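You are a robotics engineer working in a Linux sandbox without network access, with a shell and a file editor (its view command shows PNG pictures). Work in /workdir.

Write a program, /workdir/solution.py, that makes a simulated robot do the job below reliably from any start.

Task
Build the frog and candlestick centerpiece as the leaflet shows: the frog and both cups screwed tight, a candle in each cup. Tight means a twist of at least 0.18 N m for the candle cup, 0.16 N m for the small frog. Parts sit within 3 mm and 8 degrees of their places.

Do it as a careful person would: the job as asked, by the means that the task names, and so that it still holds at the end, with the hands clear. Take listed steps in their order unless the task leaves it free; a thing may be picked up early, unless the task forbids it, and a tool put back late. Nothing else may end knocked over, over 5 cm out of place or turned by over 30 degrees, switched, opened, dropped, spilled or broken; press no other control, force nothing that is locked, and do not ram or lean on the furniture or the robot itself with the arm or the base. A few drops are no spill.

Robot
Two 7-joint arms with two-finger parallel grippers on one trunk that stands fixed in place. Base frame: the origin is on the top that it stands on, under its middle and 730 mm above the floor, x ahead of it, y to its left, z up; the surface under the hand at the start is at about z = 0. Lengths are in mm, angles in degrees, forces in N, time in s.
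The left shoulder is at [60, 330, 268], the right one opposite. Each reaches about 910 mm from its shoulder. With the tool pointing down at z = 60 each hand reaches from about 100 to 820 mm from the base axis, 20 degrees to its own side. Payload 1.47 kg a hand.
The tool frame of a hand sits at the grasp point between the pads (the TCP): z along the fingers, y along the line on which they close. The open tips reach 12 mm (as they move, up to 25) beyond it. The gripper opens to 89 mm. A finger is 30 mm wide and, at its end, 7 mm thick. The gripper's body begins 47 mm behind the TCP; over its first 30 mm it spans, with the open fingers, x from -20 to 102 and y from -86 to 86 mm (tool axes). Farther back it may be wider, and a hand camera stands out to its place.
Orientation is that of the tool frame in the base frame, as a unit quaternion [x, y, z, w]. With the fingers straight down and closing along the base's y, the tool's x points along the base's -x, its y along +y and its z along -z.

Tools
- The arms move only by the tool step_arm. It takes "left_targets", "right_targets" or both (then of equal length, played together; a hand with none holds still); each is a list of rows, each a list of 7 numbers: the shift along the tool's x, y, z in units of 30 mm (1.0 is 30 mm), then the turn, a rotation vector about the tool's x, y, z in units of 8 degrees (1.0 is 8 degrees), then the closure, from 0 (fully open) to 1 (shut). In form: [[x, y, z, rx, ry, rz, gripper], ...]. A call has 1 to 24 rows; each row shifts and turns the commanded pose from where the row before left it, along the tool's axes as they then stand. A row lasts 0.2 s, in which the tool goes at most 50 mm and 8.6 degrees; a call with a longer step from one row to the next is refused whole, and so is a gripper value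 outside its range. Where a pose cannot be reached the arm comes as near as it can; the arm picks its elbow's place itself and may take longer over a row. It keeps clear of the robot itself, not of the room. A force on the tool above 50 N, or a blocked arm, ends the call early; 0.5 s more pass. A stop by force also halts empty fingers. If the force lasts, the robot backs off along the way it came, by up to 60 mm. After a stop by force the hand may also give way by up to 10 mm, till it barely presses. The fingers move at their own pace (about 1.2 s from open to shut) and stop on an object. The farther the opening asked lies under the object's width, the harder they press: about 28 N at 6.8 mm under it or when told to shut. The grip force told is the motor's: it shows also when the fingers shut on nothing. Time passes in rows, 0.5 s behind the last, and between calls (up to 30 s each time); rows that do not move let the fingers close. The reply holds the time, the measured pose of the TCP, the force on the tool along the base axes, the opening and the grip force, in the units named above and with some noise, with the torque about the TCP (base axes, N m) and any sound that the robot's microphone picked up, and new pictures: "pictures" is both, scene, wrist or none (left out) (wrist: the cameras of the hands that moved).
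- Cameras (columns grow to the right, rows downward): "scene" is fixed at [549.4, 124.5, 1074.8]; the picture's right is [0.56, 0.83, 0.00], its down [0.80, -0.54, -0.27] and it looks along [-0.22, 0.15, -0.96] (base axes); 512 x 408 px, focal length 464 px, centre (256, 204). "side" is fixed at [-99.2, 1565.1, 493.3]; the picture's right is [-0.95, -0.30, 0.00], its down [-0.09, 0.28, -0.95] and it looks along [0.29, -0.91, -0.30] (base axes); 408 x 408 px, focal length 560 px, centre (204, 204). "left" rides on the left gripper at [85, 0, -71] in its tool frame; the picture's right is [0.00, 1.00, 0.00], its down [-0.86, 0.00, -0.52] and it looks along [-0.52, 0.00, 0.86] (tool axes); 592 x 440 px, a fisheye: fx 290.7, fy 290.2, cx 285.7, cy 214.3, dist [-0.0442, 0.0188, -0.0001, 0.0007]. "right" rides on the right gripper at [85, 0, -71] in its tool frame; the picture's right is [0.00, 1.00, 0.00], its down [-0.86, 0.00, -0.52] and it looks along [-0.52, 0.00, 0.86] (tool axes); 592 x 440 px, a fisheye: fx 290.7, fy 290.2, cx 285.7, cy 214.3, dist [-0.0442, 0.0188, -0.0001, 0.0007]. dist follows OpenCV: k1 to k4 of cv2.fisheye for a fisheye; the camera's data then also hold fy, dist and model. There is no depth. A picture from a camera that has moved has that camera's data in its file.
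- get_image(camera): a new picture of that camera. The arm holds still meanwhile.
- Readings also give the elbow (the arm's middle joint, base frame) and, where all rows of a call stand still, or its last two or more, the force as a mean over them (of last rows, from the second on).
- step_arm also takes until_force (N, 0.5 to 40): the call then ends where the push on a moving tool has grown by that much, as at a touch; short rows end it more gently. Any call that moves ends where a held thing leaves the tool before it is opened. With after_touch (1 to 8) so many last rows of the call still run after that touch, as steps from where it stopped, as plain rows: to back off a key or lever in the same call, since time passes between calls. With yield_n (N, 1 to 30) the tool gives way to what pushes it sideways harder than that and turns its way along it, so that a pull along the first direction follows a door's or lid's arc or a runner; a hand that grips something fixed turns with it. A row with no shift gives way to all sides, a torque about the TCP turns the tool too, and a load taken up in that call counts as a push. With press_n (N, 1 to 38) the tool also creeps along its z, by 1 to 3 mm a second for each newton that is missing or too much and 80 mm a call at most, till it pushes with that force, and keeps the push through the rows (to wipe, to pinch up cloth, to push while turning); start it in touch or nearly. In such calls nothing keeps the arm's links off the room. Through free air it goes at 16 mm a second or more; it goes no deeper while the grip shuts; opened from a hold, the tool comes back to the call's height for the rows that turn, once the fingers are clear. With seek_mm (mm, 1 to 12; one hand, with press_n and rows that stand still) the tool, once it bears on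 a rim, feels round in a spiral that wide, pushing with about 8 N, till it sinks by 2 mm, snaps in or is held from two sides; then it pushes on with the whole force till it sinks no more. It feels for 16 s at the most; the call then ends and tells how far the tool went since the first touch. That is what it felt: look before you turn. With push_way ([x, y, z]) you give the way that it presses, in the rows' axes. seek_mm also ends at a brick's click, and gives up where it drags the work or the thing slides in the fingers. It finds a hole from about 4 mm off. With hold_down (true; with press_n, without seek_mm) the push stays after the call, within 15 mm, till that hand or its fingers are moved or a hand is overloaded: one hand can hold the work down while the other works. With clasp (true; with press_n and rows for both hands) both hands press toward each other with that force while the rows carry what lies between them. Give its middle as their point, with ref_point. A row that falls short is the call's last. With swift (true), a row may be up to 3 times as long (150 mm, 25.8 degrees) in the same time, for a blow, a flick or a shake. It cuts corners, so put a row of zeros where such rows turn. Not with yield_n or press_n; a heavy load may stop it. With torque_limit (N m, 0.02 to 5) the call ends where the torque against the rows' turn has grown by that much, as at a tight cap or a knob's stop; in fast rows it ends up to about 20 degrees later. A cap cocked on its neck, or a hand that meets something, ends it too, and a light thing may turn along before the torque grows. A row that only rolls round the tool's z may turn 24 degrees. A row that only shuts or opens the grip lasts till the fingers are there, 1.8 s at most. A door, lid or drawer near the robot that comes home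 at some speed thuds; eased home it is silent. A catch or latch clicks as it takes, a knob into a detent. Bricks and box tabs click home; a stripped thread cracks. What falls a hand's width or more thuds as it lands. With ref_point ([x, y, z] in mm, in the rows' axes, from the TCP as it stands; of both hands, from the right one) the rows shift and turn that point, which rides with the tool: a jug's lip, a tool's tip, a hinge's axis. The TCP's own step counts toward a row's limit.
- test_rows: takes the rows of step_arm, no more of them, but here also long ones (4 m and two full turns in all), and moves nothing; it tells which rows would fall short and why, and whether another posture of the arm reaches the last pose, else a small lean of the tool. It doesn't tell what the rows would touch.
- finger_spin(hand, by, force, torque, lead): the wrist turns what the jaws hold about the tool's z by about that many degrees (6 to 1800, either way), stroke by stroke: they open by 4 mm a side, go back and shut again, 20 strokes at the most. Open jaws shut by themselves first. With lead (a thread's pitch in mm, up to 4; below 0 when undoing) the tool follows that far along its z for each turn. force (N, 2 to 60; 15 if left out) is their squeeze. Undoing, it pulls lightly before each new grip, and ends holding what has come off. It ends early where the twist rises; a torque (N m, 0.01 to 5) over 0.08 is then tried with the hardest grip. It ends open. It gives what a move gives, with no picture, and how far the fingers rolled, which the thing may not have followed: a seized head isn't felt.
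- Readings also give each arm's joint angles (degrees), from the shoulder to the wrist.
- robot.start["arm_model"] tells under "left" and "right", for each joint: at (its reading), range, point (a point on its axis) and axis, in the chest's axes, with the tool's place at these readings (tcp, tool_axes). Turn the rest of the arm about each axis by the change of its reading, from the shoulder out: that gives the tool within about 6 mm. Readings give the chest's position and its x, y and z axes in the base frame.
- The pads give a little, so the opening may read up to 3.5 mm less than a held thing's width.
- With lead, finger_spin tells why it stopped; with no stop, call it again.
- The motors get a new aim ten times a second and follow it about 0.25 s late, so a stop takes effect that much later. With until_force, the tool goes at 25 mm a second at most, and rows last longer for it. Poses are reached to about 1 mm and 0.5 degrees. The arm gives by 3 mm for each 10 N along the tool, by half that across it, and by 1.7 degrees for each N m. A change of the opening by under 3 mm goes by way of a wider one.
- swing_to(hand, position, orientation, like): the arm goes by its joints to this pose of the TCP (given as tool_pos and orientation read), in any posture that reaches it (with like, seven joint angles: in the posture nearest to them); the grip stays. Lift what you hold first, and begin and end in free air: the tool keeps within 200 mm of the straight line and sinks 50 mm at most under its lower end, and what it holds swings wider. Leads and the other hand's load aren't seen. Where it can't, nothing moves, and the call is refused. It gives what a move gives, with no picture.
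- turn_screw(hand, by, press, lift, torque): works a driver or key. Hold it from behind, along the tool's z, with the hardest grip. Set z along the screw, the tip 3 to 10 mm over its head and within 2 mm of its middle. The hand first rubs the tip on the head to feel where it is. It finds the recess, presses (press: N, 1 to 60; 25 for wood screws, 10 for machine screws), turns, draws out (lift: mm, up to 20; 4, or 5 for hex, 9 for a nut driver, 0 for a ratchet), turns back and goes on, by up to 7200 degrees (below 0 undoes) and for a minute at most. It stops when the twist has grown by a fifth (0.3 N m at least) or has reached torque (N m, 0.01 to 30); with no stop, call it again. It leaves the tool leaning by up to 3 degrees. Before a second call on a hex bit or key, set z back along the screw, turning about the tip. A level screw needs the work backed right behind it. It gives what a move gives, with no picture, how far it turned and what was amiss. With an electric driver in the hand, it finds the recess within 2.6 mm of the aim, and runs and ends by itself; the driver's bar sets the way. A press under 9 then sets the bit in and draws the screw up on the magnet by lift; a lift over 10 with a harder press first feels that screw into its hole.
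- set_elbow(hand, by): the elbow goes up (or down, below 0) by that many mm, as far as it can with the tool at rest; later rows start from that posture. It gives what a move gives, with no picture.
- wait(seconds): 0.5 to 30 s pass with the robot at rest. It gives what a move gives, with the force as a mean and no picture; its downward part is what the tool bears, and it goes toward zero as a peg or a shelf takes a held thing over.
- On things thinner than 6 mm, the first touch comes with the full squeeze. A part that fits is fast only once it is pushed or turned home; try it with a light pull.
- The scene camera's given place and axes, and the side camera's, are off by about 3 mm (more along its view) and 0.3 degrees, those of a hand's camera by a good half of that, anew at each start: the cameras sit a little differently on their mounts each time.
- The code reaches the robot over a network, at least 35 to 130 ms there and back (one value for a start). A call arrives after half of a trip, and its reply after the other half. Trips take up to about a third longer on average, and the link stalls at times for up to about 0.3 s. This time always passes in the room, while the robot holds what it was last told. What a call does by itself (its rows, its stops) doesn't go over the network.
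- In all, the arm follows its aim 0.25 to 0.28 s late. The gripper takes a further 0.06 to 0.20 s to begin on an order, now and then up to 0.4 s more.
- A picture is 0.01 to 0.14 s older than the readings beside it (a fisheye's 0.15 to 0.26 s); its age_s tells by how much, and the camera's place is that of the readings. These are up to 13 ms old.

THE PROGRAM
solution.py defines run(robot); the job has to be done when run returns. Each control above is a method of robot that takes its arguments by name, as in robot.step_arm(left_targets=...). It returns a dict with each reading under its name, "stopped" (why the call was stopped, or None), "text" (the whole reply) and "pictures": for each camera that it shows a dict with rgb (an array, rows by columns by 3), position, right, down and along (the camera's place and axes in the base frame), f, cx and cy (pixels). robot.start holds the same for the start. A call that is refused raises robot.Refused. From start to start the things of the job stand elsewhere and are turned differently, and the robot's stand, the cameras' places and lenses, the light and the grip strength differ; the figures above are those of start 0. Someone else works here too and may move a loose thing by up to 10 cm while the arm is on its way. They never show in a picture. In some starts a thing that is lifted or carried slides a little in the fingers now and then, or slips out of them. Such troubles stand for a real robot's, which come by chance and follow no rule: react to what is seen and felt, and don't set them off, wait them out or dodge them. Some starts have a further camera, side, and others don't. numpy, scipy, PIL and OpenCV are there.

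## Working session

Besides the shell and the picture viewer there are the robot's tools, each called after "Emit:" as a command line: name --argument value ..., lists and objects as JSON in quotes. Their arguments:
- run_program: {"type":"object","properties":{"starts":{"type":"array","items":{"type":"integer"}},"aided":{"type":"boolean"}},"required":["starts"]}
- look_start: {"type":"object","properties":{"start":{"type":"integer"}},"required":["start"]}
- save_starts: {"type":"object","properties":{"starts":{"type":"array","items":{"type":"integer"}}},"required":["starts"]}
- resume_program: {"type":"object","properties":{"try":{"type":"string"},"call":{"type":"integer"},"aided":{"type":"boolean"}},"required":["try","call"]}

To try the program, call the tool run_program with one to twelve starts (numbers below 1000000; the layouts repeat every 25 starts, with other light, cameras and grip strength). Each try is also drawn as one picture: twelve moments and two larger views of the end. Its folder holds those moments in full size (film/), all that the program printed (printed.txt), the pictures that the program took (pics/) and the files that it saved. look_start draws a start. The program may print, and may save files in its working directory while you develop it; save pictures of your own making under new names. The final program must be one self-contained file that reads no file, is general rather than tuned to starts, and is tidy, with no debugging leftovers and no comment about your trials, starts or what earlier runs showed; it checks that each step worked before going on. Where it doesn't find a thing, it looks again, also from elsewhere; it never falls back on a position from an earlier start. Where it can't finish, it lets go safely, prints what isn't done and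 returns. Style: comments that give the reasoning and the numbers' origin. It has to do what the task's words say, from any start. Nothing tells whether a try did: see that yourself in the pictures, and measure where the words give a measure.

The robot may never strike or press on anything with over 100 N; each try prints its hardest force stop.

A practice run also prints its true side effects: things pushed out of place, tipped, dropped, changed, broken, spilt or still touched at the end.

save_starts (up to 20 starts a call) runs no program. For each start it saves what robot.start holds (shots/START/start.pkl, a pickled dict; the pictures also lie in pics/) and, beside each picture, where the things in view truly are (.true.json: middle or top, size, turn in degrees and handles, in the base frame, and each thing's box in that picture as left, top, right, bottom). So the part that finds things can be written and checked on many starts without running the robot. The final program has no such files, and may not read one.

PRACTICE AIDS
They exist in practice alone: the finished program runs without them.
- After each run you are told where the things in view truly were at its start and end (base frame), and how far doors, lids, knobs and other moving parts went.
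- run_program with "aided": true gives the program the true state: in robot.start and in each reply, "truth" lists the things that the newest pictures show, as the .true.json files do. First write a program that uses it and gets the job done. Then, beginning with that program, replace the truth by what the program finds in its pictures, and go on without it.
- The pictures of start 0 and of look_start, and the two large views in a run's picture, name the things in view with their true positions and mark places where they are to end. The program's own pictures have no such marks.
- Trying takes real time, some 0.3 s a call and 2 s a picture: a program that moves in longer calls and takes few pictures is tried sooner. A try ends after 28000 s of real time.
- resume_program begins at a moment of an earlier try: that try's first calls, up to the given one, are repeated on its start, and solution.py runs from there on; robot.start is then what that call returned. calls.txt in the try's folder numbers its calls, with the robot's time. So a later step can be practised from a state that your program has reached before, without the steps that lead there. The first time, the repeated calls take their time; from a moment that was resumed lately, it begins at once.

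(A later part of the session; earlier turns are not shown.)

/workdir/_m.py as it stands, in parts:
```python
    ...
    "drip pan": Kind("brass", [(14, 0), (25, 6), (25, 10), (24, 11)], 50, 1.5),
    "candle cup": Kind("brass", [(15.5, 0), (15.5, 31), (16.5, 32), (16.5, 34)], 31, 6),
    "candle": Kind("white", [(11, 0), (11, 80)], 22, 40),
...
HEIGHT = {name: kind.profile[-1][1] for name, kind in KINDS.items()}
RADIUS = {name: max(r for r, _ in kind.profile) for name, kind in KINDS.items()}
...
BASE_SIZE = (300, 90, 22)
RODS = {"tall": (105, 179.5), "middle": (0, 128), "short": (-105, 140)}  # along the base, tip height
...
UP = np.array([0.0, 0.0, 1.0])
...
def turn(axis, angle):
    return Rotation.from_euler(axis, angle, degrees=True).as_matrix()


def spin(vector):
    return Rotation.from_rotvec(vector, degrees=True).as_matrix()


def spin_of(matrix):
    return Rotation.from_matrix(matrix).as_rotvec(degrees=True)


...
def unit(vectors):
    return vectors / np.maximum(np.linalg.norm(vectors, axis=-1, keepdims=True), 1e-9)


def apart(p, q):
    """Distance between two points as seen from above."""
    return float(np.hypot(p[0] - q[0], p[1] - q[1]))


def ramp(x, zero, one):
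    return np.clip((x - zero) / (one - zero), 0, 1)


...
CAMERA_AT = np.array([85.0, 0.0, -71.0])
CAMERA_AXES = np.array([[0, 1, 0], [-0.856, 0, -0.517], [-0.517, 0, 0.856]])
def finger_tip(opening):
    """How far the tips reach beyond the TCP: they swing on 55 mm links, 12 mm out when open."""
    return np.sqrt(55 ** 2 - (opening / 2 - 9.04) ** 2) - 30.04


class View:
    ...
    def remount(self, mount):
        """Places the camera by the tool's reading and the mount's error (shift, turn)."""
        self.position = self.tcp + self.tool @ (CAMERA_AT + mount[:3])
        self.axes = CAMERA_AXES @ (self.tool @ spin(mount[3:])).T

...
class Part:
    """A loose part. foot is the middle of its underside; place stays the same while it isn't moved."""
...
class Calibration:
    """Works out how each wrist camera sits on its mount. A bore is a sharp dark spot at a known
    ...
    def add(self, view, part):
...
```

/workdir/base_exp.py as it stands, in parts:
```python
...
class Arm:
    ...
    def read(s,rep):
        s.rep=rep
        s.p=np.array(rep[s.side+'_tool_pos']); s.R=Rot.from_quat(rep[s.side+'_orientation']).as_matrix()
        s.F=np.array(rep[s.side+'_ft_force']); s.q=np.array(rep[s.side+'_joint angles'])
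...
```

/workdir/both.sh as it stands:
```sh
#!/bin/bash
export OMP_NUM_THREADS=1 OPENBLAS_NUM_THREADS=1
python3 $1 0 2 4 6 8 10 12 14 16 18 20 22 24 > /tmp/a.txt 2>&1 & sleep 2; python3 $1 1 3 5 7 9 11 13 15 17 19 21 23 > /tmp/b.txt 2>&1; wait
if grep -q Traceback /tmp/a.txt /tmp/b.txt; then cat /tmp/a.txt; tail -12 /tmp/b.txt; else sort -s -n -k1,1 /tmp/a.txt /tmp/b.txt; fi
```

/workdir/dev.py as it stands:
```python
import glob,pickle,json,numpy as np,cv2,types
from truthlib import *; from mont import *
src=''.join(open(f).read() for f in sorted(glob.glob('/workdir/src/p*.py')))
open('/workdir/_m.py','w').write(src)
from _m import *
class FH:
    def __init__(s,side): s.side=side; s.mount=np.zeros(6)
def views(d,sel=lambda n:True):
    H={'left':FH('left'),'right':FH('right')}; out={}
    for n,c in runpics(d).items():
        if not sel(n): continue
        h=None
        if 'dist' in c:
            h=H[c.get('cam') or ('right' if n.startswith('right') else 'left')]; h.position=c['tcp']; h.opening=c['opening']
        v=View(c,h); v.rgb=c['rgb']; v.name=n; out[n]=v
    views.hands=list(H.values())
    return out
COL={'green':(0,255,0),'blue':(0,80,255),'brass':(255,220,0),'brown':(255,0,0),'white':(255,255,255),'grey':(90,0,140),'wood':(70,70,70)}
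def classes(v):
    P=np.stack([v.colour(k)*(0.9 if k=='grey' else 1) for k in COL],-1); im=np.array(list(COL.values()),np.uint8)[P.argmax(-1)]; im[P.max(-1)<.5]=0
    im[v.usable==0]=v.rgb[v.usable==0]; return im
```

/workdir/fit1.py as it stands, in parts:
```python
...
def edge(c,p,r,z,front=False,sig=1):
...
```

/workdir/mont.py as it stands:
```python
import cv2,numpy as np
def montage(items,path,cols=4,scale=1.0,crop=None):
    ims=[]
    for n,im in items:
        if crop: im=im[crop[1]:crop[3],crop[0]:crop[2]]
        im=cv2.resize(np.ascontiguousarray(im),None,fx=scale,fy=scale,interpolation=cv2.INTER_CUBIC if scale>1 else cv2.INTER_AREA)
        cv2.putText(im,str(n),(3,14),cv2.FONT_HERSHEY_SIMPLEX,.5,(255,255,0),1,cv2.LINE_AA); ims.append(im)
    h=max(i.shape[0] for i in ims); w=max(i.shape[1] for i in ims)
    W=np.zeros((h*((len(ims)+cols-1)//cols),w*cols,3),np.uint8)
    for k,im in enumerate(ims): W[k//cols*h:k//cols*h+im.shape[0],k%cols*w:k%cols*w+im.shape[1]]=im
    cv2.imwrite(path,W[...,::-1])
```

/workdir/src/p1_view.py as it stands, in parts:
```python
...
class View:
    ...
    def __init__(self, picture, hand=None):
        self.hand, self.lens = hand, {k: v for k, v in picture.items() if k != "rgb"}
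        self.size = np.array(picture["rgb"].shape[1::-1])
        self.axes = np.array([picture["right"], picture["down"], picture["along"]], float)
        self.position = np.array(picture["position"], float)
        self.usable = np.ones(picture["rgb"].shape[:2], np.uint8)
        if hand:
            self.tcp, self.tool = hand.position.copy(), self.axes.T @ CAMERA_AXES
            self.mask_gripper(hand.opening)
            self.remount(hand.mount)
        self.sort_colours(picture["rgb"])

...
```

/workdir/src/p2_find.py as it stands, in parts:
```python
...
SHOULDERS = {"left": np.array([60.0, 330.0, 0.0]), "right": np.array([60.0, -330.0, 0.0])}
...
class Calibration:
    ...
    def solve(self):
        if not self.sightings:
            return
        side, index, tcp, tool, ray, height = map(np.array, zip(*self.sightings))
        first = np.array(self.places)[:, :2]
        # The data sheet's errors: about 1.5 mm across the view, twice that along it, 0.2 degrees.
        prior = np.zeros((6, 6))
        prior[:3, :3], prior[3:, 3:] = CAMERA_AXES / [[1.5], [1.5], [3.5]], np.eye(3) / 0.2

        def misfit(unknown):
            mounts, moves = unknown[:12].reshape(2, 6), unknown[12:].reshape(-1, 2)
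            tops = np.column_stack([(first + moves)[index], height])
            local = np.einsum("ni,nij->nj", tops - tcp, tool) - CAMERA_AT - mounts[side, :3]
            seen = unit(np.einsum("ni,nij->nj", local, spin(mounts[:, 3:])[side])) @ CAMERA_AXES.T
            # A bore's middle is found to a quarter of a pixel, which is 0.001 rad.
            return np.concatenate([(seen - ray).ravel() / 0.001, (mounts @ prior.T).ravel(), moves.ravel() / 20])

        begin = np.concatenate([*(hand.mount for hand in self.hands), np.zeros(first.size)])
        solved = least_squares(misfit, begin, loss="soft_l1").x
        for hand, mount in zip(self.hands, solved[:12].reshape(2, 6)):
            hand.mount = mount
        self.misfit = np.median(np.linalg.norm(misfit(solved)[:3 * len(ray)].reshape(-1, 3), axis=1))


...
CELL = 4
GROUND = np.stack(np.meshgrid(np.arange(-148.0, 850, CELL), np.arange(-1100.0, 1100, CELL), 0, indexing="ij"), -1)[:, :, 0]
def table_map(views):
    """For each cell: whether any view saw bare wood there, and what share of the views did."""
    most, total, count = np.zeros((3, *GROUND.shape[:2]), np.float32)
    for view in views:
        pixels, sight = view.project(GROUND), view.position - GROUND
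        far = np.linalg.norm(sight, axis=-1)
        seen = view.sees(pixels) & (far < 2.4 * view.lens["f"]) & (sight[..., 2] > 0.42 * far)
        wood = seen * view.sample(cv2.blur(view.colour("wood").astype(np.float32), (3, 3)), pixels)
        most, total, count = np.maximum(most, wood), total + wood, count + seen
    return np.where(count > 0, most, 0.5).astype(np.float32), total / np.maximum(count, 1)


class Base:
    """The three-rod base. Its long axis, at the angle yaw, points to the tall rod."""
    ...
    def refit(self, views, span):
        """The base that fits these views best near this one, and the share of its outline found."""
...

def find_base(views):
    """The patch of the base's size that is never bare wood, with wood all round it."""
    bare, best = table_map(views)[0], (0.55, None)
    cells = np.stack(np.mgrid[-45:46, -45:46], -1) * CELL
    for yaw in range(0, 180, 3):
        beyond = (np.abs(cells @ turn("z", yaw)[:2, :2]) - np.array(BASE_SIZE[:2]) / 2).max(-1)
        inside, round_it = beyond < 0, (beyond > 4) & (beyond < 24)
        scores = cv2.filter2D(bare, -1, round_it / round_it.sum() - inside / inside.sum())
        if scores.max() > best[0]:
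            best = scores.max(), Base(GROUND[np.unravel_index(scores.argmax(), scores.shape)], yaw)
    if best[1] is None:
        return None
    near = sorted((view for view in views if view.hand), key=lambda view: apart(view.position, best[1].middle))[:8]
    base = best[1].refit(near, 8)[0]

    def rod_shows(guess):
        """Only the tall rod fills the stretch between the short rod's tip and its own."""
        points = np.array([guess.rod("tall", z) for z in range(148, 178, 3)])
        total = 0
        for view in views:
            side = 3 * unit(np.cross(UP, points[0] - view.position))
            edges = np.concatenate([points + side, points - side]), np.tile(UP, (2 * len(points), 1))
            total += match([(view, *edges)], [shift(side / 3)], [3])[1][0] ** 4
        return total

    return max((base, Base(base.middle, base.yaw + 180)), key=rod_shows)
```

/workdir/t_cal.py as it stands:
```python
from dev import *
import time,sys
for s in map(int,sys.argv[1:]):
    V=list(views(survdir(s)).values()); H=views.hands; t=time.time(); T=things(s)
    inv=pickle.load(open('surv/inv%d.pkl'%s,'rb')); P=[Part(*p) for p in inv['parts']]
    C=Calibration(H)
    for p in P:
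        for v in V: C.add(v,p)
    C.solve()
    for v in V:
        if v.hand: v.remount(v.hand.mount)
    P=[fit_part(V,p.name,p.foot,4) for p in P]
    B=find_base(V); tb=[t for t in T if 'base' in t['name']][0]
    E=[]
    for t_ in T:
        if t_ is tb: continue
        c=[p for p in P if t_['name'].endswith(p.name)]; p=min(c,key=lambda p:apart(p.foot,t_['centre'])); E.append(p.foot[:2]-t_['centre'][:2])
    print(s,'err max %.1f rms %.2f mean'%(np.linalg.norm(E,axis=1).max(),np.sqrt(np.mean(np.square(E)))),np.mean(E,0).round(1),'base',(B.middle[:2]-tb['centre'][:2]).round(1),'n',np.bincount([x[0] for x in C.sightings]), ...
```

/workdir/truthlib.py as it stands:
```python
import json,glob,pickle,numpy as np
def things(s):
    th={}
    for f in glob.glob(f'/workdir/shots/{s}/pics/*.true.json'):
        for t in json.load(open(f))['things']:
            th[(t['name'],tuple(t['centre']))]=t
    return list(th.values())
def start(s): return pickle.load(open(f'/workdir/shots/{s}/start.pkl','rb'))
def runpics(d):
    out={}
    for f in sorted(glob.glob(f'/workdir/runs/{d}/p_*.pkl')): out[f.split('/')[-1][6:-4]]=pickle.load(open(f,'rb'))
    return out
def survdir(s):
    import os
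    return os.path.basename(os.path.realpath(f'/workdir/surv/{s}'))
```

```bash
cd /workdir && python3 - <<'E'
from dev import *
for s in (3,13):
    for n,c in list(runpics(survdir(s)).items())[1:]:
        A=np.array([c['right'],c['down'],c['along']]); R=A.T@CAMERA_AXES
        print(s,n,c['tcp'].round(),(np.array(c['position'])-R@CAMERA_AT-c['tcp']).round(1),spin_of(R@c['R'].T).round(2),c['age_s'])
for n,c in list(runpics('010_start0').items())[:14]:
        A=np.array([c['right'],c['down'],c['along']]); R=A.T@CAMERA_AXES
        print(n,c['tcp'].round(),(np.array(c['position'])-R@CAMERA_AT-c['tcp']).round(1),spin_of(R@c['R'].T).round(2),c['age_s'])
E
```

```text
3 left_a0 [ 59. 708. 289.] [ 0.7  1.1 -0.4] [-0.   -0.03  0.05] 0.216
3 left_a1 [277. 641. 290.] [ 0.2  1.3 -0.5] [-0.01  0.06  0.15] 0.229
3 left_a2 [417. 460. 289.] [ 0.5  1.1 -0.6] [0.01 0.01 0.12] 0.216
3 left_a3 [430. 229. 291.] [ 0.3  1.3 -0.4] [-0.06 -0.05  0.14] 0.202
3 left_a4 [308.  38. 290.] [ 0.6  1.3 -0.6] [ 0.02 -0.06  0.08] 0.222
3 left_m [305.  39. 290.] [ 0.6  1.3 -0.8] [ 0.02 -0.    0.1 ] 0.207
3 left_b0 [305.  39. 289.] [ 0.7  1.1 -0.6] [-0.04 -0.01  0.03] 0.202
3 left_b1 [426. 232. 290.] [ 0.8  1.2 -0.7] [ 0.1  -0.03 -0.03] 0.222
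3 left_b2 [414. 461. 288.] [ 0.6  1.1 -0.3] [ 0.06 -0.07 -0.02] 0.225
3 left_b3 [278. 640. 290.] [ 1.   1.2 -0.7] [0.01 0.07 0.08] 0.228
3 left_b4 [ 54. 707. 291.] [ 0.5  1.3 -0.5] [0.05 0.02 0.14] 0.208
3 right_a0 [  59. -710.  290.] [-0.6 -0.  -0.2] [ 0.04 -0.03  0.1 ] 0.195
3 right_a1 [ 280. -642.  292.] [-0.3  0.2  0.1] [ 0.12 -0.13  0.05] 0.201
3 right_a2 [ 418. -461.  290.] [-0.5  0.   0. ] [ 0.03 -0.02  0.  ] 0.181
3 right_a3 [ 426. -229.  289.] [-0.5 -0.1 -0. ] [ 0.02 -0.03  0.07] 0.201
3 right_a4 [303. -40. 288.] [-0.3 -0.4 -0.1] [ 0.02 -0.02  0.14] 0.198
3 right_m [304. -38. 289.] [-0.  -0.1 -0.1] [0.03 0.06 0.09] 0.192
3 right_b0 [304. -39. 290.] [-0.3  0.2 -0.2] [-0.02 -0.02  0.04] 0.177
3 right_b1 [ 424. -232.  288.] [-0.2  0.2  0.1] [0.05 0.03 0.02] 0.184
3 right_b2 [ 415. -461.  291.] [-0.1 -0.2  0. ] [-0.07  0.01  0.18] 0.17
3 right_b3 [ 274. -644.  291.] [0.  0.1 0.4] [-0.03  0.05  0.13] 0.174
3 right_b4 [  57. -709.  290.] [-0.1  0.2  0. ] [-0.02 -0.02  0.14] 0.187
13 left_a0 [ 61. 711. 290.] [-1.7 -0.6 -0.7] [ 0.02  0.03 -0.02] 0.213
13 left_a1 [276. 641. 288.] [-1.6 -0.2 -0.6] [0.04 0.02 0.09] 0.184
13 left_a2 [416. 459. 290.] [-1.9  0.2 -0.8] [0.1  0.11 0.02] 0.194
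13 left_a3 [426. 233. 291.] [-1.5 -0.6 -0.5] [ 0.07  0.04 -0.05] 0.198
13 left_a4 [305.  39. 290.] [-1.5 -0.1 -0.4] [0.   0.01 0.08] 0.203
13 left_m [304.  38. 290.] [-1.2  0.  -0.5] [0.04 0.06 0.06] 0.212
13 left_b0 [305.  40. 290.] [-1.6 -0.5 -0.8] [ 0.07 -0.   -0.02] 0.197
13 left_b1 [427. 233. 292.] [-1.8 -0.6 -0.6] [ 0.09  0.05 -0.06] 0.184
13 left_b2 [416. 460. 291.] [-1.4 -0.3 -0.5] [ 0.06  0.1  -0.05] 0.188
13 left_b3 [279. 644. 290.] [-1.3 -0.5 -0.7] [ 0.08  0.11 -0.08] 0.195
13 left_b4 [ 59. 710. 287.] [-1.4 -0.5 -0.2] [ 0.14  0.14 -0.05] 0.209
13 right_a0 [  60. -709.  290.] [ 0.1 -0.1  0.2] [ 0.1   0.05 -0.  ] 0.188
13 right_a1 [ 278. -640.  290.] [-0.4 -0.3 -0.1] [0.09 0.11 0.04] 0.202
13 right_a2 [ 418. -460.  292.] [ 0.2 -0.7  0.3] [-0.01  0.07  0.01] 0.205
13 right_a3 [ 428. -232.  291.] [-0.2 -0.  -0.3] [ 0.12 -0.05 -0.06] 0.196
13 right_a4 [304. -39. 290.] [-0.1 -0.7 -0.4] [ 0.07  0.02 -0.04] 0.21
13 right_m [305. -39. 290.] [ 0.4 -0.2  0.1] [0.05 0.02 0.07] 0.186
13 right_b0 [305. -38. 290.] [ 0.3 -0.2  0.4] [0.06 0.1  0.06] 0.185
13 right_b1 [ 427. -233.  290.] [-0.1 -0.2 -0.2] [0.11 0.14 0.01] 0.185
13 right_b2 [ 417. -460.  290.] [ 0.3 -0.1  0.1] [-0.    0.01  0.08] 0.206
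13 right_b3 [ 276. -644.  292.] [ 0.3 -0.3 -0.2] [0.13 0.12 0.03] 0.186
13 right_b4 [  60. -709.  289.] [ 0.3 -0.4 -0. ] [ 0.06  0.03 -0.01] 0.206
collar_over [415. 651.  63.] [-0.2 -1.7 -0.4] [ 0.06 -0.09  0.09] 0.215
collar_at [411. 648.  27.] [-0.2 -1.9 -0.3] [ 0.   -0.01  0.08] 0.208
collar_held [408. 648. 272.] [ 0.1 -1.4  0.1] [ 0.07 -0.07 -0.01] 0.189
collar_onmid [345. 381. 160.] [-0.3 -1.8 -0.5] [ 0.05 -0.   -0.  ] 0.206
collar_lowmid [345. 382.  96.] [-0.3 -1.7 -0.4] [-0.   -0.   -0.07] 0.205
collar_donemid [346. 382. 267.] [ 0.  -1.7  0.1] [-0.01  0.01  0.05] 0.22
ball_over [458. 237.  96.] [-0.1 -1.4 -0.4] [-0.04 -0.01 -0.02] 0.213
ball_at [460. 238.  36.] [-0.3 -1.8 -0.4] [-0.06  0.01 -0.03] 0.214
ball_held [460. 237. 269.] [ 0.  -1.9  0. ] [ 0.02 -0.1   0.  ] 0.191
ball_onmid [343. 381. 167.] [-0.5 -2.  -0.4] [-0.06  0.04  0.1 ] 0.193
ball_lowmid [344. 381. 110.] [-0.3 -2.  -0.8] [-0.04  0.1   0.12] 0.194
ball_donemid [343. 380. 267.] [-0.1 -1.6 -0.1] [-0.09  0.07  0.11] 0.219
frog_at0 [455. 502.  26.] [-0.4 -1.7 -0.7] [-0.04  0.05  0.09] 0.206
frog_grip0 [455. 503.  26.] [-0.4 -1.7 -0.7] [-0.05  0.04 -0.02] 0.212
```

```bash
cd /workdir && sed -i 's/self.tcp, self.tool = hand.position.copy(), self.axes.T @ CAMERA_AXES/self.tool = self.axes.T @ CAMERA_AXES\n            self.tcp = self.position - self.tool @ CAMERA_AT/' src/p1_view.py && ./both.sh t_cal.py | cut -c1-150
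```

```text
0 err max 3.4 rms 1.42 mean [-0.1 -1.7] base [-0.3 -1.8] n [54 23] fit 0.97 [ 1.   0.4 -4.5 -0.   0.1 -0.1] [-2.5  0.7  3.9 -0.  -0.   0. ]
1 err max 2.7 rms 1.14 mean [-0.9  0.5] base [0.  0.5] n [35 53] fit 1.38 [-0.5 -1.8 -1.5 -0.3  0.1 -0.4] [ 2.4 -0.9 -5.2 -0.   0.2 -0.1]
2 err max 2.8 rms 1.11 mean [-1.1  0.5] base [-0.8  0.4] n [34 48] fit 1.12 [-2.7 -0.4  0.4  0.1 -0.  -0.1] [ 0.2  2.   0.4 -0.  -0.  -0.1]
3 err max 1.4 rms 0.63 mean [0.  0.1] base [ 0.6 -0.5] n [22 56] fit 1.20 [ 1.5  1.3 -0.7  0.1 -0.   0.1] [-0.1  0.   1.9  0.  -0.   0. ]
4 err max 1.7 rms 0.66 mean [ 0.1 -0.7] base [ 1.  -1.6] n [18 62] fit 1.46 [-0.4 -0.2 -0.5  0.1 -0.1 -0.3] [-0.5 -0.7 -0.5 -0.   0.  -0.1]
5 err max 2.3 rms 1.29 mean [ 0.3 -1.4] base [-0.4 -1.9] n [48 33] fit 0.97 [-1.8 -0.3 -0.1  0.  -0.2 -0.1] [-2.1  1.1  0.7  0.1  0.  -0.1]
6 err max 2.5 rms 0.88 mean [0.9 0.2] base [1.1 0.7] n [11 54] fit 1.07 [-0.8  1.9  1.2 -0.  -0.  -0.3] [-5.6  1.4  4.2 -0.   0.1 -0.1]
7 err max 2.8 rms 1.27 mean [-1.5  0.5] base [-1.6  1. ] n [55 21] fit 1.28 [-0.9  1.2 -3.  -0.1 -0.  -0. ] [-1.3  0.2 -0.4  0.2  0.  -0.1]
8 err max 2.7 rms 0.99 mean [-0.8 -0.3] base [-0.7  0.2] n [33 52] fit 1.29 [-1.1 -0.4 -1.2  0.1 -0.  -0.2] [-0.5 -0.3 -2.9 -0.  -0.1 -0. ]
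9 err max 1.7 rms 0.72 mean [-0.6 -0.1] base [-0.4 -0.3] n [40 42] fit 0.94 [ 0.  -0.7 -0.5  0.1 -0.  -0.1] [ 0.9 -1.1 -0.5  0.1 -0.1 -0. ]
10 err max 2.2 rms 0.78 mean [-0.  -0.2] base [0.3 0.3] n [32 56] fit 0.97 [ 0.8 -0.6 -2.3 -0.1 -0.1  0.1] [ 1.7  0.9 -3.5  0.1  0.2  0.2]
11 err max 2.2 rms 0.86 mean [-0.6 -0.7] base [ 0.1 -0.2] n [10 65] fit 0.90 [-2.7 -1.2  4.3 -0.2  0.1 -0.1] [ 0.8 -0.2 -2.1 -0.1  0.  -0.1]
12 err max 2.4 rms 0.99 mean [-0.2  0.3] base [-0.2  0.5] n [21 52] fit 1.44 [ 0.1  0.1 -3.9 -0.3 -0.2  0.3] [ 0.2  0.3 -1.1 -0.1  0.2 -0. ]
13 err max 3.2 rms 1.19 mean [-1.2  0. ] base [-1.4 -0.1] n [51 33] fit 1.03 [-0.5  0.6 -0.8 -0.1 -0.1 -0.2] [-4.9  2.   2.8  0.1 -0.1 -0.3]
14 err max 3.3 rms 1.12 mean [-0.7 -0.5] base [-1.  -0.7] n [45 35] fit 1.34 [ 1.   0.5 -2.8 -0.1 -0.1 -0.1] [-1.4  1.2 -1.4 -0.   0.  -0.1]
15 err max 2.7 rms 1.03 mean [-0.9 -0.5] base [-1.3  0.2] n [47 35] fit 1.39 [-0.4  1.9 -3.8 -0.2  0.  -0.3] [-1.4  0.4 -1.8  0.1 -0.1 -0.1]
16 err max 3.0 rms 1.46 mean [-1.1  1.4] base [-1.1  1.3] n [54 28] fit 1.21 [ 1.4  1.9 -1.8  0.  -0.2 -0.1] [-2.8 -0.2  0.4 -0.2 -0.2  0.1]
17 err max 2.1 rms 0.90 mean [ 0.7 -0.7] base [1.3 0.9] n [37 48] fit 1.12 [ 0.2  1.8 -1.  -0.  -0.1 -0.1] [-1.8 -1.2  1.4  0.  -0.1 -0.2]
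18 err max 2.0 rms 0.68 mean [0.  0.1] base [ 0.3 -0. ] n [14 53] fit 0.81 [ 1.1 -0.6 -1.7 -0.2 -0.3  0.3] [ 1.3  3.2 -1.   0.2  0.2  0. ]
19 err max 2.1 rms 0.70 mean [-0.2 -0.3] base [-0.6  0.3] n [30 45] fit 1.37 [ 1.2  2.1 -2.5 -0.2 -0.  -0.2] [ 0.9 -0.8  1.7 -0.1 -0.1 -0.2]
20 err max 1.7 rms 0.70 mean [ 0.3 -0.5] base [ 0.7 -1. ] n [27 62] fit 1.14 [-2.7 -0.2  0.7  0.1 -0.  -0.3] [-0.6  1.8 -0.3 -0.   0.  -0.4]
21 err max 3.0 rms 1.00 mean [-0.4  0.3] base [-0.6  0.9] n [50 34] fit 1.11 [-0.6  1.   1.6 -0.1 -0.1 -0.1] [ 2.2  1.5 -3.6 -0.1 -0.1  0.1]
22 err max 1.5 rms 0.68 mean [-0.6 -0.1] base [-0.5  0.4] n [24 54] fit 1.00 [-1.5 -0.2  2.8  0.   0.2 -0.2] [-1.6 -0.2  1.5  0.1 -0.  -0. ]
23 err max 1.9 rms 0.77 mean [-0.4  0.3] base [-0.6  0.2] n [22 50] fit 1.44 [-0.1  1.1 -3.4 -0.  -0.4 -0.1] [-1.4 -0.4 -1.  -0.3  0.   0.2]
24 err max 3.1 rms 1.09 mean [-1.1  0.2] base [-1.   0.8] n [42 40] fit 1.24 [ 1.   0.1 -3.4  0.2 -0.1  0.1] [ 2.   1.1 -1.2 -0.  -0.   0.1]
```

```bash
cd /workdir && python3 - <<'E'
s=open('src/p1_view.py').read()
s=s.replace('''self.tool = self.axes.T @ CAMERA_AXES
            self.tcp = self.position - self.tool @ CAMERA_AT''','''self.tcp, self.tool = hand.position.copy(), self.axes.T @ CAMERA_AXES''')
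open('src/p1_view.py','w').write(s)
E
cat > t_cal2.py <<'E'
from dev import *
import time,sys
for s in map(int,sys.argv[1:]):
    if s>11: break
    V=list(views(survdir(s)).values()); H=views.hands
    inv=pickle.load(open('surv/inv%d.pkl'%s,'rb')); P=[Part(*p) for p in inv['parts']]
    C=Calibration(H)
    for p in P:
        for v in V: C.add(v,p)
    side,index,tcp,tool,ray,height=map(np.array,zip(*C.sightings)); first=np.array(C.places)[:,:2]
    prior=np.zeros((6,6)); prior[:3,:3],prior[3:,3:]=CAMERA_AXES/[[1.5],[1.5],[3.5]],np.eye(3)/.2
    txt=''
    for name,ws,ls in (('plain',1e-3,1e-5),('world',2,1e-5),('lens',1e-3,1),('both',2,1)):
        def misfit(u):
            m=u[:12].reshape(2,6); w=u[12:18].reshape(2,3); L=u[18:24].reshape(2,3); mv=u[24:].reshape(-1,2)
            tops=np.column_stack([(first+mv)[index],height])
            local=np.einsum('ni,nij->nj',tops-tcp-ws*w[side],tool)-CAMERA_AT-m[side,:3]
            seen=unit(np.einsum('ni,nij->nj',local,spin(m[:,3:])[side]))@CAMERA_AXES.T
            th=np.arccos(ray[:,2]); xy=unit(ray[:,:2])*th[:,None]; xy=xy*(1+ls*.005*L[side,:1])+ls*.005*L[side,1:]; th=np.linalg.norm(xy,axis=1)
            r2=np.column_stack([unit(xy)*np.sin(th)[:,None],np.cos(th)])
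            return np.concatenate([(seen-r2).ravel()/.0005,(m@prior.T).ravel(),mv.ravel()/20,w.ravel(),L.ravel()])
        x=least_squares(misfit,np.zeros(24+first.size),loss='soft_l1').x
        txt+=' %s %.2f'%(name,.5*np.median(np.linalg.norm(misfit(x)[:3*len(ray)].reshape(-1,3),axis=1)))
    print(s,txt,'w',(2*x[12:18]).round(1),'lens',(x[18:24]*.5).round(2),'m',x[:3].round(1),x[6:9].round(1))
E
./both.sh t_cal2.py
```

```text
0  plain 0.65 world 0.65 lens 0.62 both 0.55 w [-0.   0.1  1.4  0.1 -0.1 -0.3] lens [ 0.14  0.18 -0.44 -0.17 -0.01  0.05] m [ 0.9  0.8 -2.4] [-0.3  0.1  0.9]
1  plain 0.95 world 0.98 lens 1.03 both 1.03 w [ 0.1  0.1  2.2 -0.2 -0.1  0.8] lens [-0.87  0.28 -0.69  0.1  -0.09 -0.07] m [-0.7 -2.  -2.9] [ 2.3 -1.1 -3.8]
2  plain 0.92 world 0.90 lens 0.89 both 0.90 w [-0.3 -0.2  0.1  0.2  0.2 -0.8] lens [-0.09  0.26 -0.09 -0.02  0.09 -0.44] m [-2.9 -0.4  1.1] [ 0.1  2.1 -0. ]
3  plain 0.65 world 0.66 lens 0.62 both 0.61 w [ 0.   0.1 -0.3 -0.1 -0.  -0.1] lens [-0.33  0.06 -0.11 -0.28 -0.15 -0.16] m [ 1.4  1.6 -0.8] [0.5 0.3 0.7]
4  plain 0.92 world 0.92 lens 0.84 both 0.87 w [ 0.1  0.1 -0.3 -0.1 -0.1  0.4] lens [ 0.28  0.   -0.23 -0.24  0.12 -0.24] m [-0.1  0.2  0.3] [-0.  -1.  -1.1]
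5  plain 0.85 world 0.80 lens 0.79 both 0.79 w [-0.1  0.   0.4  0.1 -0.   0.2] lens [ 0.24 -0.12  0.16  0.16 -0.15  0.33] m [-1.9 -0.4  1.6] [-1.8  1.3  1.1]
6  plain 0.99 world 0.98 lens 0.91 both 0.93 w [-0.   0.3 -0.1  0.1 -0.2  0.9] lens [ 0.41  0.12  0.06 -0.36  0.03 -0.26] m [ 0.4  1.8 -0.1] [-4.9  1.5  3.1]
7  plain 1.09 world 1.00 lens 1.01 both 0.93 w [-0.1  0.2  1.9  0.  -0.2  0.6] lens [-0.25  0.01 -0.15 -0.02 -0.58 -0.01] m [-0.6  1.6 -1.6] [-1.1  1.2  0.5]
8  plain 0.62 world 0.64 lens 0.64 both 0.66 w [-0.1  0.1  0.6  0.  -0.1  1.6] lens [ 0.04  0.03  0.28 -0.12  0.02  0.32] m [-1.2 -0.4  0.3] [-0.1  0.4 -1.3]
9  plain 0.82 world 0.78 lens 0.80 both 0.81 w [-0.1 -0.1  0.2  0.1  0.1  0.4] lens [-0.05  0.17  0.12 -0.3  -0.44 -0.12] m [ 0.8 -0.9 -0.3] [ 1.4 -0.7 -1.5]
10  plain 0.72 world 0.69 lens 0.69 both 0.70 w [ 0.1  0.1  0.3 -0.1 -0.1  0.8] lens [-0.13  0.42 -0.   -0.09 -0.05 -0.22] m [ 1.3 -0.7 -1.5] [ 1.6  1.1 -2.8]
11  plain 0.68 world 0.67 lens 0.71 both 0.70 w [-0.3  0.1 -0.2  0.2 -0.1  0.1] lens [-0.17  0.18  0.13  0.19 -0.11 -0.27] m [-1.  -0.4  1.4] [ 0.8 -0.  -1.4]
```

```bash
cd /workdir && python3 - <<'E'
s=open('src/p2_find.py').read()
s=s.replace("        self.misfit = np.median(np.linalg.norm(misfit(solved)[:3 * len(ray)].reshape(-1, 3), axis=1))\n","")
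a=s.index('def find_base(views):'); b=s.index('    def rod_shows(guess):')
s=s[:a]+'''def find_patch(wood, size, yaws, open_back=False):
    """Middle and angle of the rectangle that best covers the map's wood and has wood round it."""
    cells, best = np.stack(np.mgrid[-66:67, -66:67], -1) * CELL, (0.5, None)
    for yaw in yaws:
        beyond = cells @ turn("z", yaw)[:2, :2]
        behind = open_back & (beyond[..., 0] > size[0] / 2)
        beyond = (np.abs(beyond) - np.array(size[:2]) / 2).max(-1)
        inside, round_it = beyond < 0, (beyond > 0) & (beyond < 24) & ~behind
        scores = cv2.filter2D(wood, -1, round_it / round_it.sum() - inside / inside.sum())
        if scores.max() > best[0]:
            best = scores.max(), (GROUND[np.unravel_index(scores.argmax(), scores.shape)], yaw)
    return best[1]


def find_base(views):
    patch = find_patch(table_map(views)[0], BASE_SIZE, range(0, 180, 3))
    if patch is None:
        return None
    near = sorted((view for view in views if view.hand), key=lambda view: apart(view.position, patch[0]))[:8]
    base = Base(*patch).refit(near, 8)[0]

'''+s[b:]
s=s.replace("return np.where(count > 0, most, 0.5).astype(np.float32), total / np.maximum(count, 1)","return [np.where(count > 0, wood, 0.5).astype(np.float32) for wood in (most, total / np.maximum(count, 1))]")
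s=s.replace('"""For each cell: whether any view saw bare wood there, and what share of the views did."""','"""For each cell: whether any view saw bare wood there, and what share of them did (0.5: unseen)."""')
open('src/p2_find.py','w').write(s)
E
cat > src/p3_table.py <<'E'


# ------------------------------------------------------------------------------ keeping clear

LEAFLET = (170, 420, 270)  # depth of its stand, width, height; the sheet leans back by 30 degrees


def hand_shape(opening):
    """The hand as balls (x, y, z, radius) in the tool frame, after the side camera's pictures."""
    tip, half = finger_tip(opening), opening / 2
    balls = [(85, 0, -82, 25), (62, 0, -105, 10), (45, 0, -125, 10),  # the camera and its arm
             (-38, 0, -115, 25), (-38, 0, -140, 25),  # the box opposite
             (0, 0, -170, 45), (0, 0, -210, 45), (0, 0, -255, 55)]  # the wrist
    for side in (-1, 1):
        balls += [(x, side * (half + 3.5 + back / 13), tip - 3.5 - back, 3.5 + back / 13)
                  for x in (-11.5, -4, 4, 11.5) for back in range(0, 45, 7)]
        balls += [(0, side * (half + out), tip - back, 12) for out, back in ((8, 55), (20, 65), (31, 76), (29, 90))]
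        balls += [(0, side * y, z, radius) for y, z, radius in ((10, -67, 20), (32, -67, 20), (22, -100, 32), (15, -135, 34))]
    return np.array(balls, float)


def outside(*gaps):
    """Distance from a box or cylinder, given the gaps along its axes; below 0 inside."""
    gaps = np.broadcast_arrays(*gaps)
    return np.linalg.norm(np.maximum(gaps, 0), axis=0) + np.minimum(np.max(gaps, axis=0), 0)


def cell_of(points):
    index = np.round((points[..., :2] - GROUND[0, 0, :2]) / CELL).astype(int)
    return tuple(np.clip(index[..., i], 0, GROUND.shape[i] - 1) for i in (0, 1))


def disc(radius):
    return cv2.getStructuringElement(cv2.MORPH_ELLIPSE, (2 * (radius // CELL) + 1,) * 2)


class Table:
    """What is known of the work top: the base, what is on its rods, loose parts and all else."""

    def __init__(self, views, base, parts):
        self.base, self.parts, self.stacks = base, parts, {rod: [] for rod in RODS}
        wood = table_map(views)[1]
        self.leaflets, rest = [], wood.copy()
        while len(self.leaflets) < 4 and (patch := find_patch(rest, LEAFLET, range(-30, 31, 2), open_back=True)):
            self.leaflets.append(patch)
            rest[np.linalg.norm(GROUND - patch[0], axis=-1) < 260] = 0.5
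        # What is left when the known things are taken off the map is another kit. Its board looks
        # like the table, but shows by its studs, which stand 55 mm apart and 20 mm from its edge.
        specks = (wood < 0.7) & (self.gaps(GROUND + 5 * UP, None) > 45)
        board = cv2.morphologyEx(specks.astype(np.uint8), cv2.MORPH_CLOSE, disc(32))
        self.clutter = cv2.dilate(cv2.morphologyEx(board, cv2.MORPH_OPEN, disc(40)), disc(24)) > 0
        self.bare = cv2.erode((wood > 0.8).astype(np.uint8), disc(36)) > 0

    def seat(self, rod):
        """Height at which the next part comes to rest; a candle stands 21 mm deep in its cup."""
        stack = self.stacks[rod]
        return BASE_SIZE[2] + sum(HEIGHT[name] for name in stack) - 21 * ("candle cup" in stack)

    def top(self, rod):
        return max(RODS[rod][1], BASE_SIZE[2] + sum(HEIGHT[name] for name in self.stacks[rod]) - 21 * ("candle" in self.stacks[rod]))

    def posts(self, ignore):
        """(place, radius, height) of every upright round thing but the one being worked on."""
        posts = [(part.foot, RADIUS[part.name], HEIGHT[part.name]) for part in self.parts if part is not ignore]
        for rod in (rod for rod in RODS if rod != ignore):
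            posts.append((self.base.rod(rod, 0), 3, RODS[rod][1]))
            if self.stacks[rod]:
                posts.append((self.base.rod(rod, 0), 28, self.top(rod) if self.seat(rod) > 130 else self.seat(rod)))
        return posts

    def gaps(self, points, hand, ignore=None):
        """Distance from each point to the nearest thing."""
        x, y, z = np.moveaxis(points, -1, 0)
        posts = self.posts(ignore) + [([0, 0], 52, 80)]  # the camera pole's foot
        for shoulder in SHOULDERS.values():
            posts += [(shoulder, 66, 20), (shoulder, 50, 330)]
        gaps = [outside(np.hypot(x - at[0], y - at[1]) - radius, z - top) for at, radius, top in posts]
        # The idle arm's shoulder bulges to one side or another; the pole has a bracket and leans back.
        gaps += [outside(np.hypot(x - at[0], y - at[1]) - 125, 160 - z)
                 for side, at in SHOULDERS.items() if hand and side != hand.side]
        gaps.append(outside(np.abs(x + 15) - 95, np.abs(y) - 33, np.abs(z - 95) - 22))
        gaps.append(np.hypot(x + 0.24 * np.maximum(z - 110, 0), y) - 22)
        local = np.moveaxis((points - self.base.middle) @ turn("z", self.base.yaw), -1, 0)
        gaps.append(outside(np.abs(local[0]) - BASE_SIZE[0] / 2, np.abs(local[1]) - BASE_SIZE[1] / 2, z - BASE_SIZE[2]))
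        for middle, yaw in self.leaflets:
            back, across, _ = np.moveaxis((points - middle) @ turn("z", yaw), -1, 0)
            sheet = 0.5 * z - 0.866 * (back + LEAFLET[0] / 2)
            gaps.append(outside(sheet, np.abs(across) - LEAFLET[1] / 2, z - LEAFLET[2]))
        if self.leaflets:  # the stands back on to the wall and its sill
            gaps.append(max(middle[0] for middle, _ in self.leaflets) + LEAFLET[0] / 2 - x + 40 * ramp(z, 230, 200))
        return np.min(gaps, axis=0)

    def clearance(self, hand, positions, axes, shape, ignore=None):
        """For each pose, the hand's least gap to anything. Coming down on clutter counts as a
        narrow gap only, since its outline is a guess."""
        balls = positions[..., None, :] + shape[:, :3] @ np.swapaxes(axes, -1, -2)
        least = (self.gaps(balls, hand, ignore) - shape[:, 3]).min(-1)
        cluttered = (self.clutter[cell_of(balls)] & (balls[..., 2] - shape[:, 3] < 35)).mean(-1)
        return np.minimum(least, 15) - 12 * cluttered

    def free_spots(self, near):
        """Bare places with room all round to set a part down, nearest first."""
        spots = GROUND[::5, ::5][(self.bare & ~self.clutter)[::5, ::5]]
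        room = self.gaps(spots + 5 * UP, None)
        return spots[np.argsort(np.linalg.norm(spots - near, axis=1) / 15 - np.minimum(room, 75))]
E
cat > t_room.py <<'E'
from dev import *
import sys
out=[]
def load(s):
    V=list(views(survdir(s)).values()); inv=pickle.load(open('surv/inv%d.pkl'%s,'rb'))
    for h,m in zip(views.hands,inv['mounts']): h.mount=m
    for v in V:
        if v.hand: v.remount(v.hand.mount)
    return V,Table(V,Base(*inv['base']),[Part(*p) for p in inv['parts']])
for s in map(int,sys.argv[1:]):
    V,T=load(s); pickle.dump(T,open('surv/table%d.pkl'%s,'wb'))
    wood=table_map(V)[1]; im=np.repeat((wood*255).astype(np.uint8)[...,None],3,2); im[T.clutter,0]=0
    g=T.gaps(GROUND+5*UP,None); im[np.abs(g)<2.2]=(255,0,0)
    for p in T.free_spots(T.base.middle)[:5]: im[cell_of(p)]=(0,160,0)
    cv2.imwrite('/tmp/room%d.png'%s,im[::-1,::-1,::-1]); print(s,[(m[:2].tolist(),y) for m,y in T.leaflets])
E
./both.sh t_room.py; python3 -c "
from mont import *
montage([(s,cv2.imread('/tmp/room%d.png'%s)[:,70:,::-1]) for s in range(24)],'view/a.png',cols=4)"
```

```text
0 [([608.0, 276.0], 0), ([584.0, -428.0], 0), ([288.0, -476.0], -2)]
1 [([600.0, -192.0], 0), ([588.0, -928.0], 0), ([296.0, -1040.0], 2)]
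2 [([608.0, -32.0], 2), ([584.0, -828.0], 0), ([288.0, -876.0], 2)]
3 [([592.0, -216.0], 4), ([584.0, -1028.0], 0), ([304.0, -1064.0], -4)]
4 [([592.0, -328.0], 0), ([588.0, -1100.0], 0), ([364.0, -316.0], -2)]
5 [([604.0, 96.0], 2), ([584.0, -728.0], 0), ([288.0, -796.0], -2)]
6 [([592.0, -432.0], -2)]
7 [([584.0, -532.0], 0), ([612.0, 260.0], 0), ([288.0, -580.0], -2), ([384.0, 228.0], 4)]
8 [([588.0, -148.0], 0), ([584.0, -928.0], 0), ([296.0, -1040.0], 2)]
9 [([588.0, 8.0], 2), ([584.0, -828.0], 0), ([288.0, -876.0], 2)]
10 [([592.0, -84.0], -4), ([588.0, -928.0], 0), ([300.0, -1040.0], 2)]
11 [([572.0, -352.0], 2), ([584.0, -1100.0], 0)]
12 [([600.0, -232.0], 2), ([584.0, -1032.0], 0), ([308.0, -1064.0], -4), ([336.0, -220.0], 2)]
13 [([604.0, 144.0], 0), ([584.0, -680.0], 0), ([288.0, -740.0], -2), ([396.0, 152.0], -4)]
14 [([612.0, 132.0], 0), ([584.0, -728.0], 0), ([288.0, -796.0], -2)]
15 [([600.0, 112.0], 0), ([584.0, -632.0], 0), ([292.0, -684.0], -2)]
16 [([600.0, 184.0], 0), ([584.0, -632.0], 0), ([288.0, -688.0], -2)]
17 [([604.0, -40.0], -2), ([584.0, -828.0], 0), ([288.0, -880.0], -2)]
18 [([584.0, -1100.0], 0), ([600.0, -368.0], 0)]
19 [([596.0, -148.0], 2), ([584.0, -928.0], 0), ([296.0, -1040.0], 2), ([364.0, -144.0], 0)]
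20 [([596.0, -140.0], 4), ([584.0, -928.0], 0), ([296.0, -1040.0], 4)]
21 [([604.0, 64.0], 0), ([584.0, -728.0], 0), ([288.0, -796.0], -2)]
22 [([608.0, -164.0], 2), ([584.0, -928.0], 0), ([296.0, -1040.0], 4)]
23 [([600.0, -132.0], 0), ([584.0, -928.0], 0), ([300.0, -1040.0], 2)]
24 [([552.0, 64.0], 2), ([532.0, -724.0], 0), ([232.0, -796.0], -2)]
```

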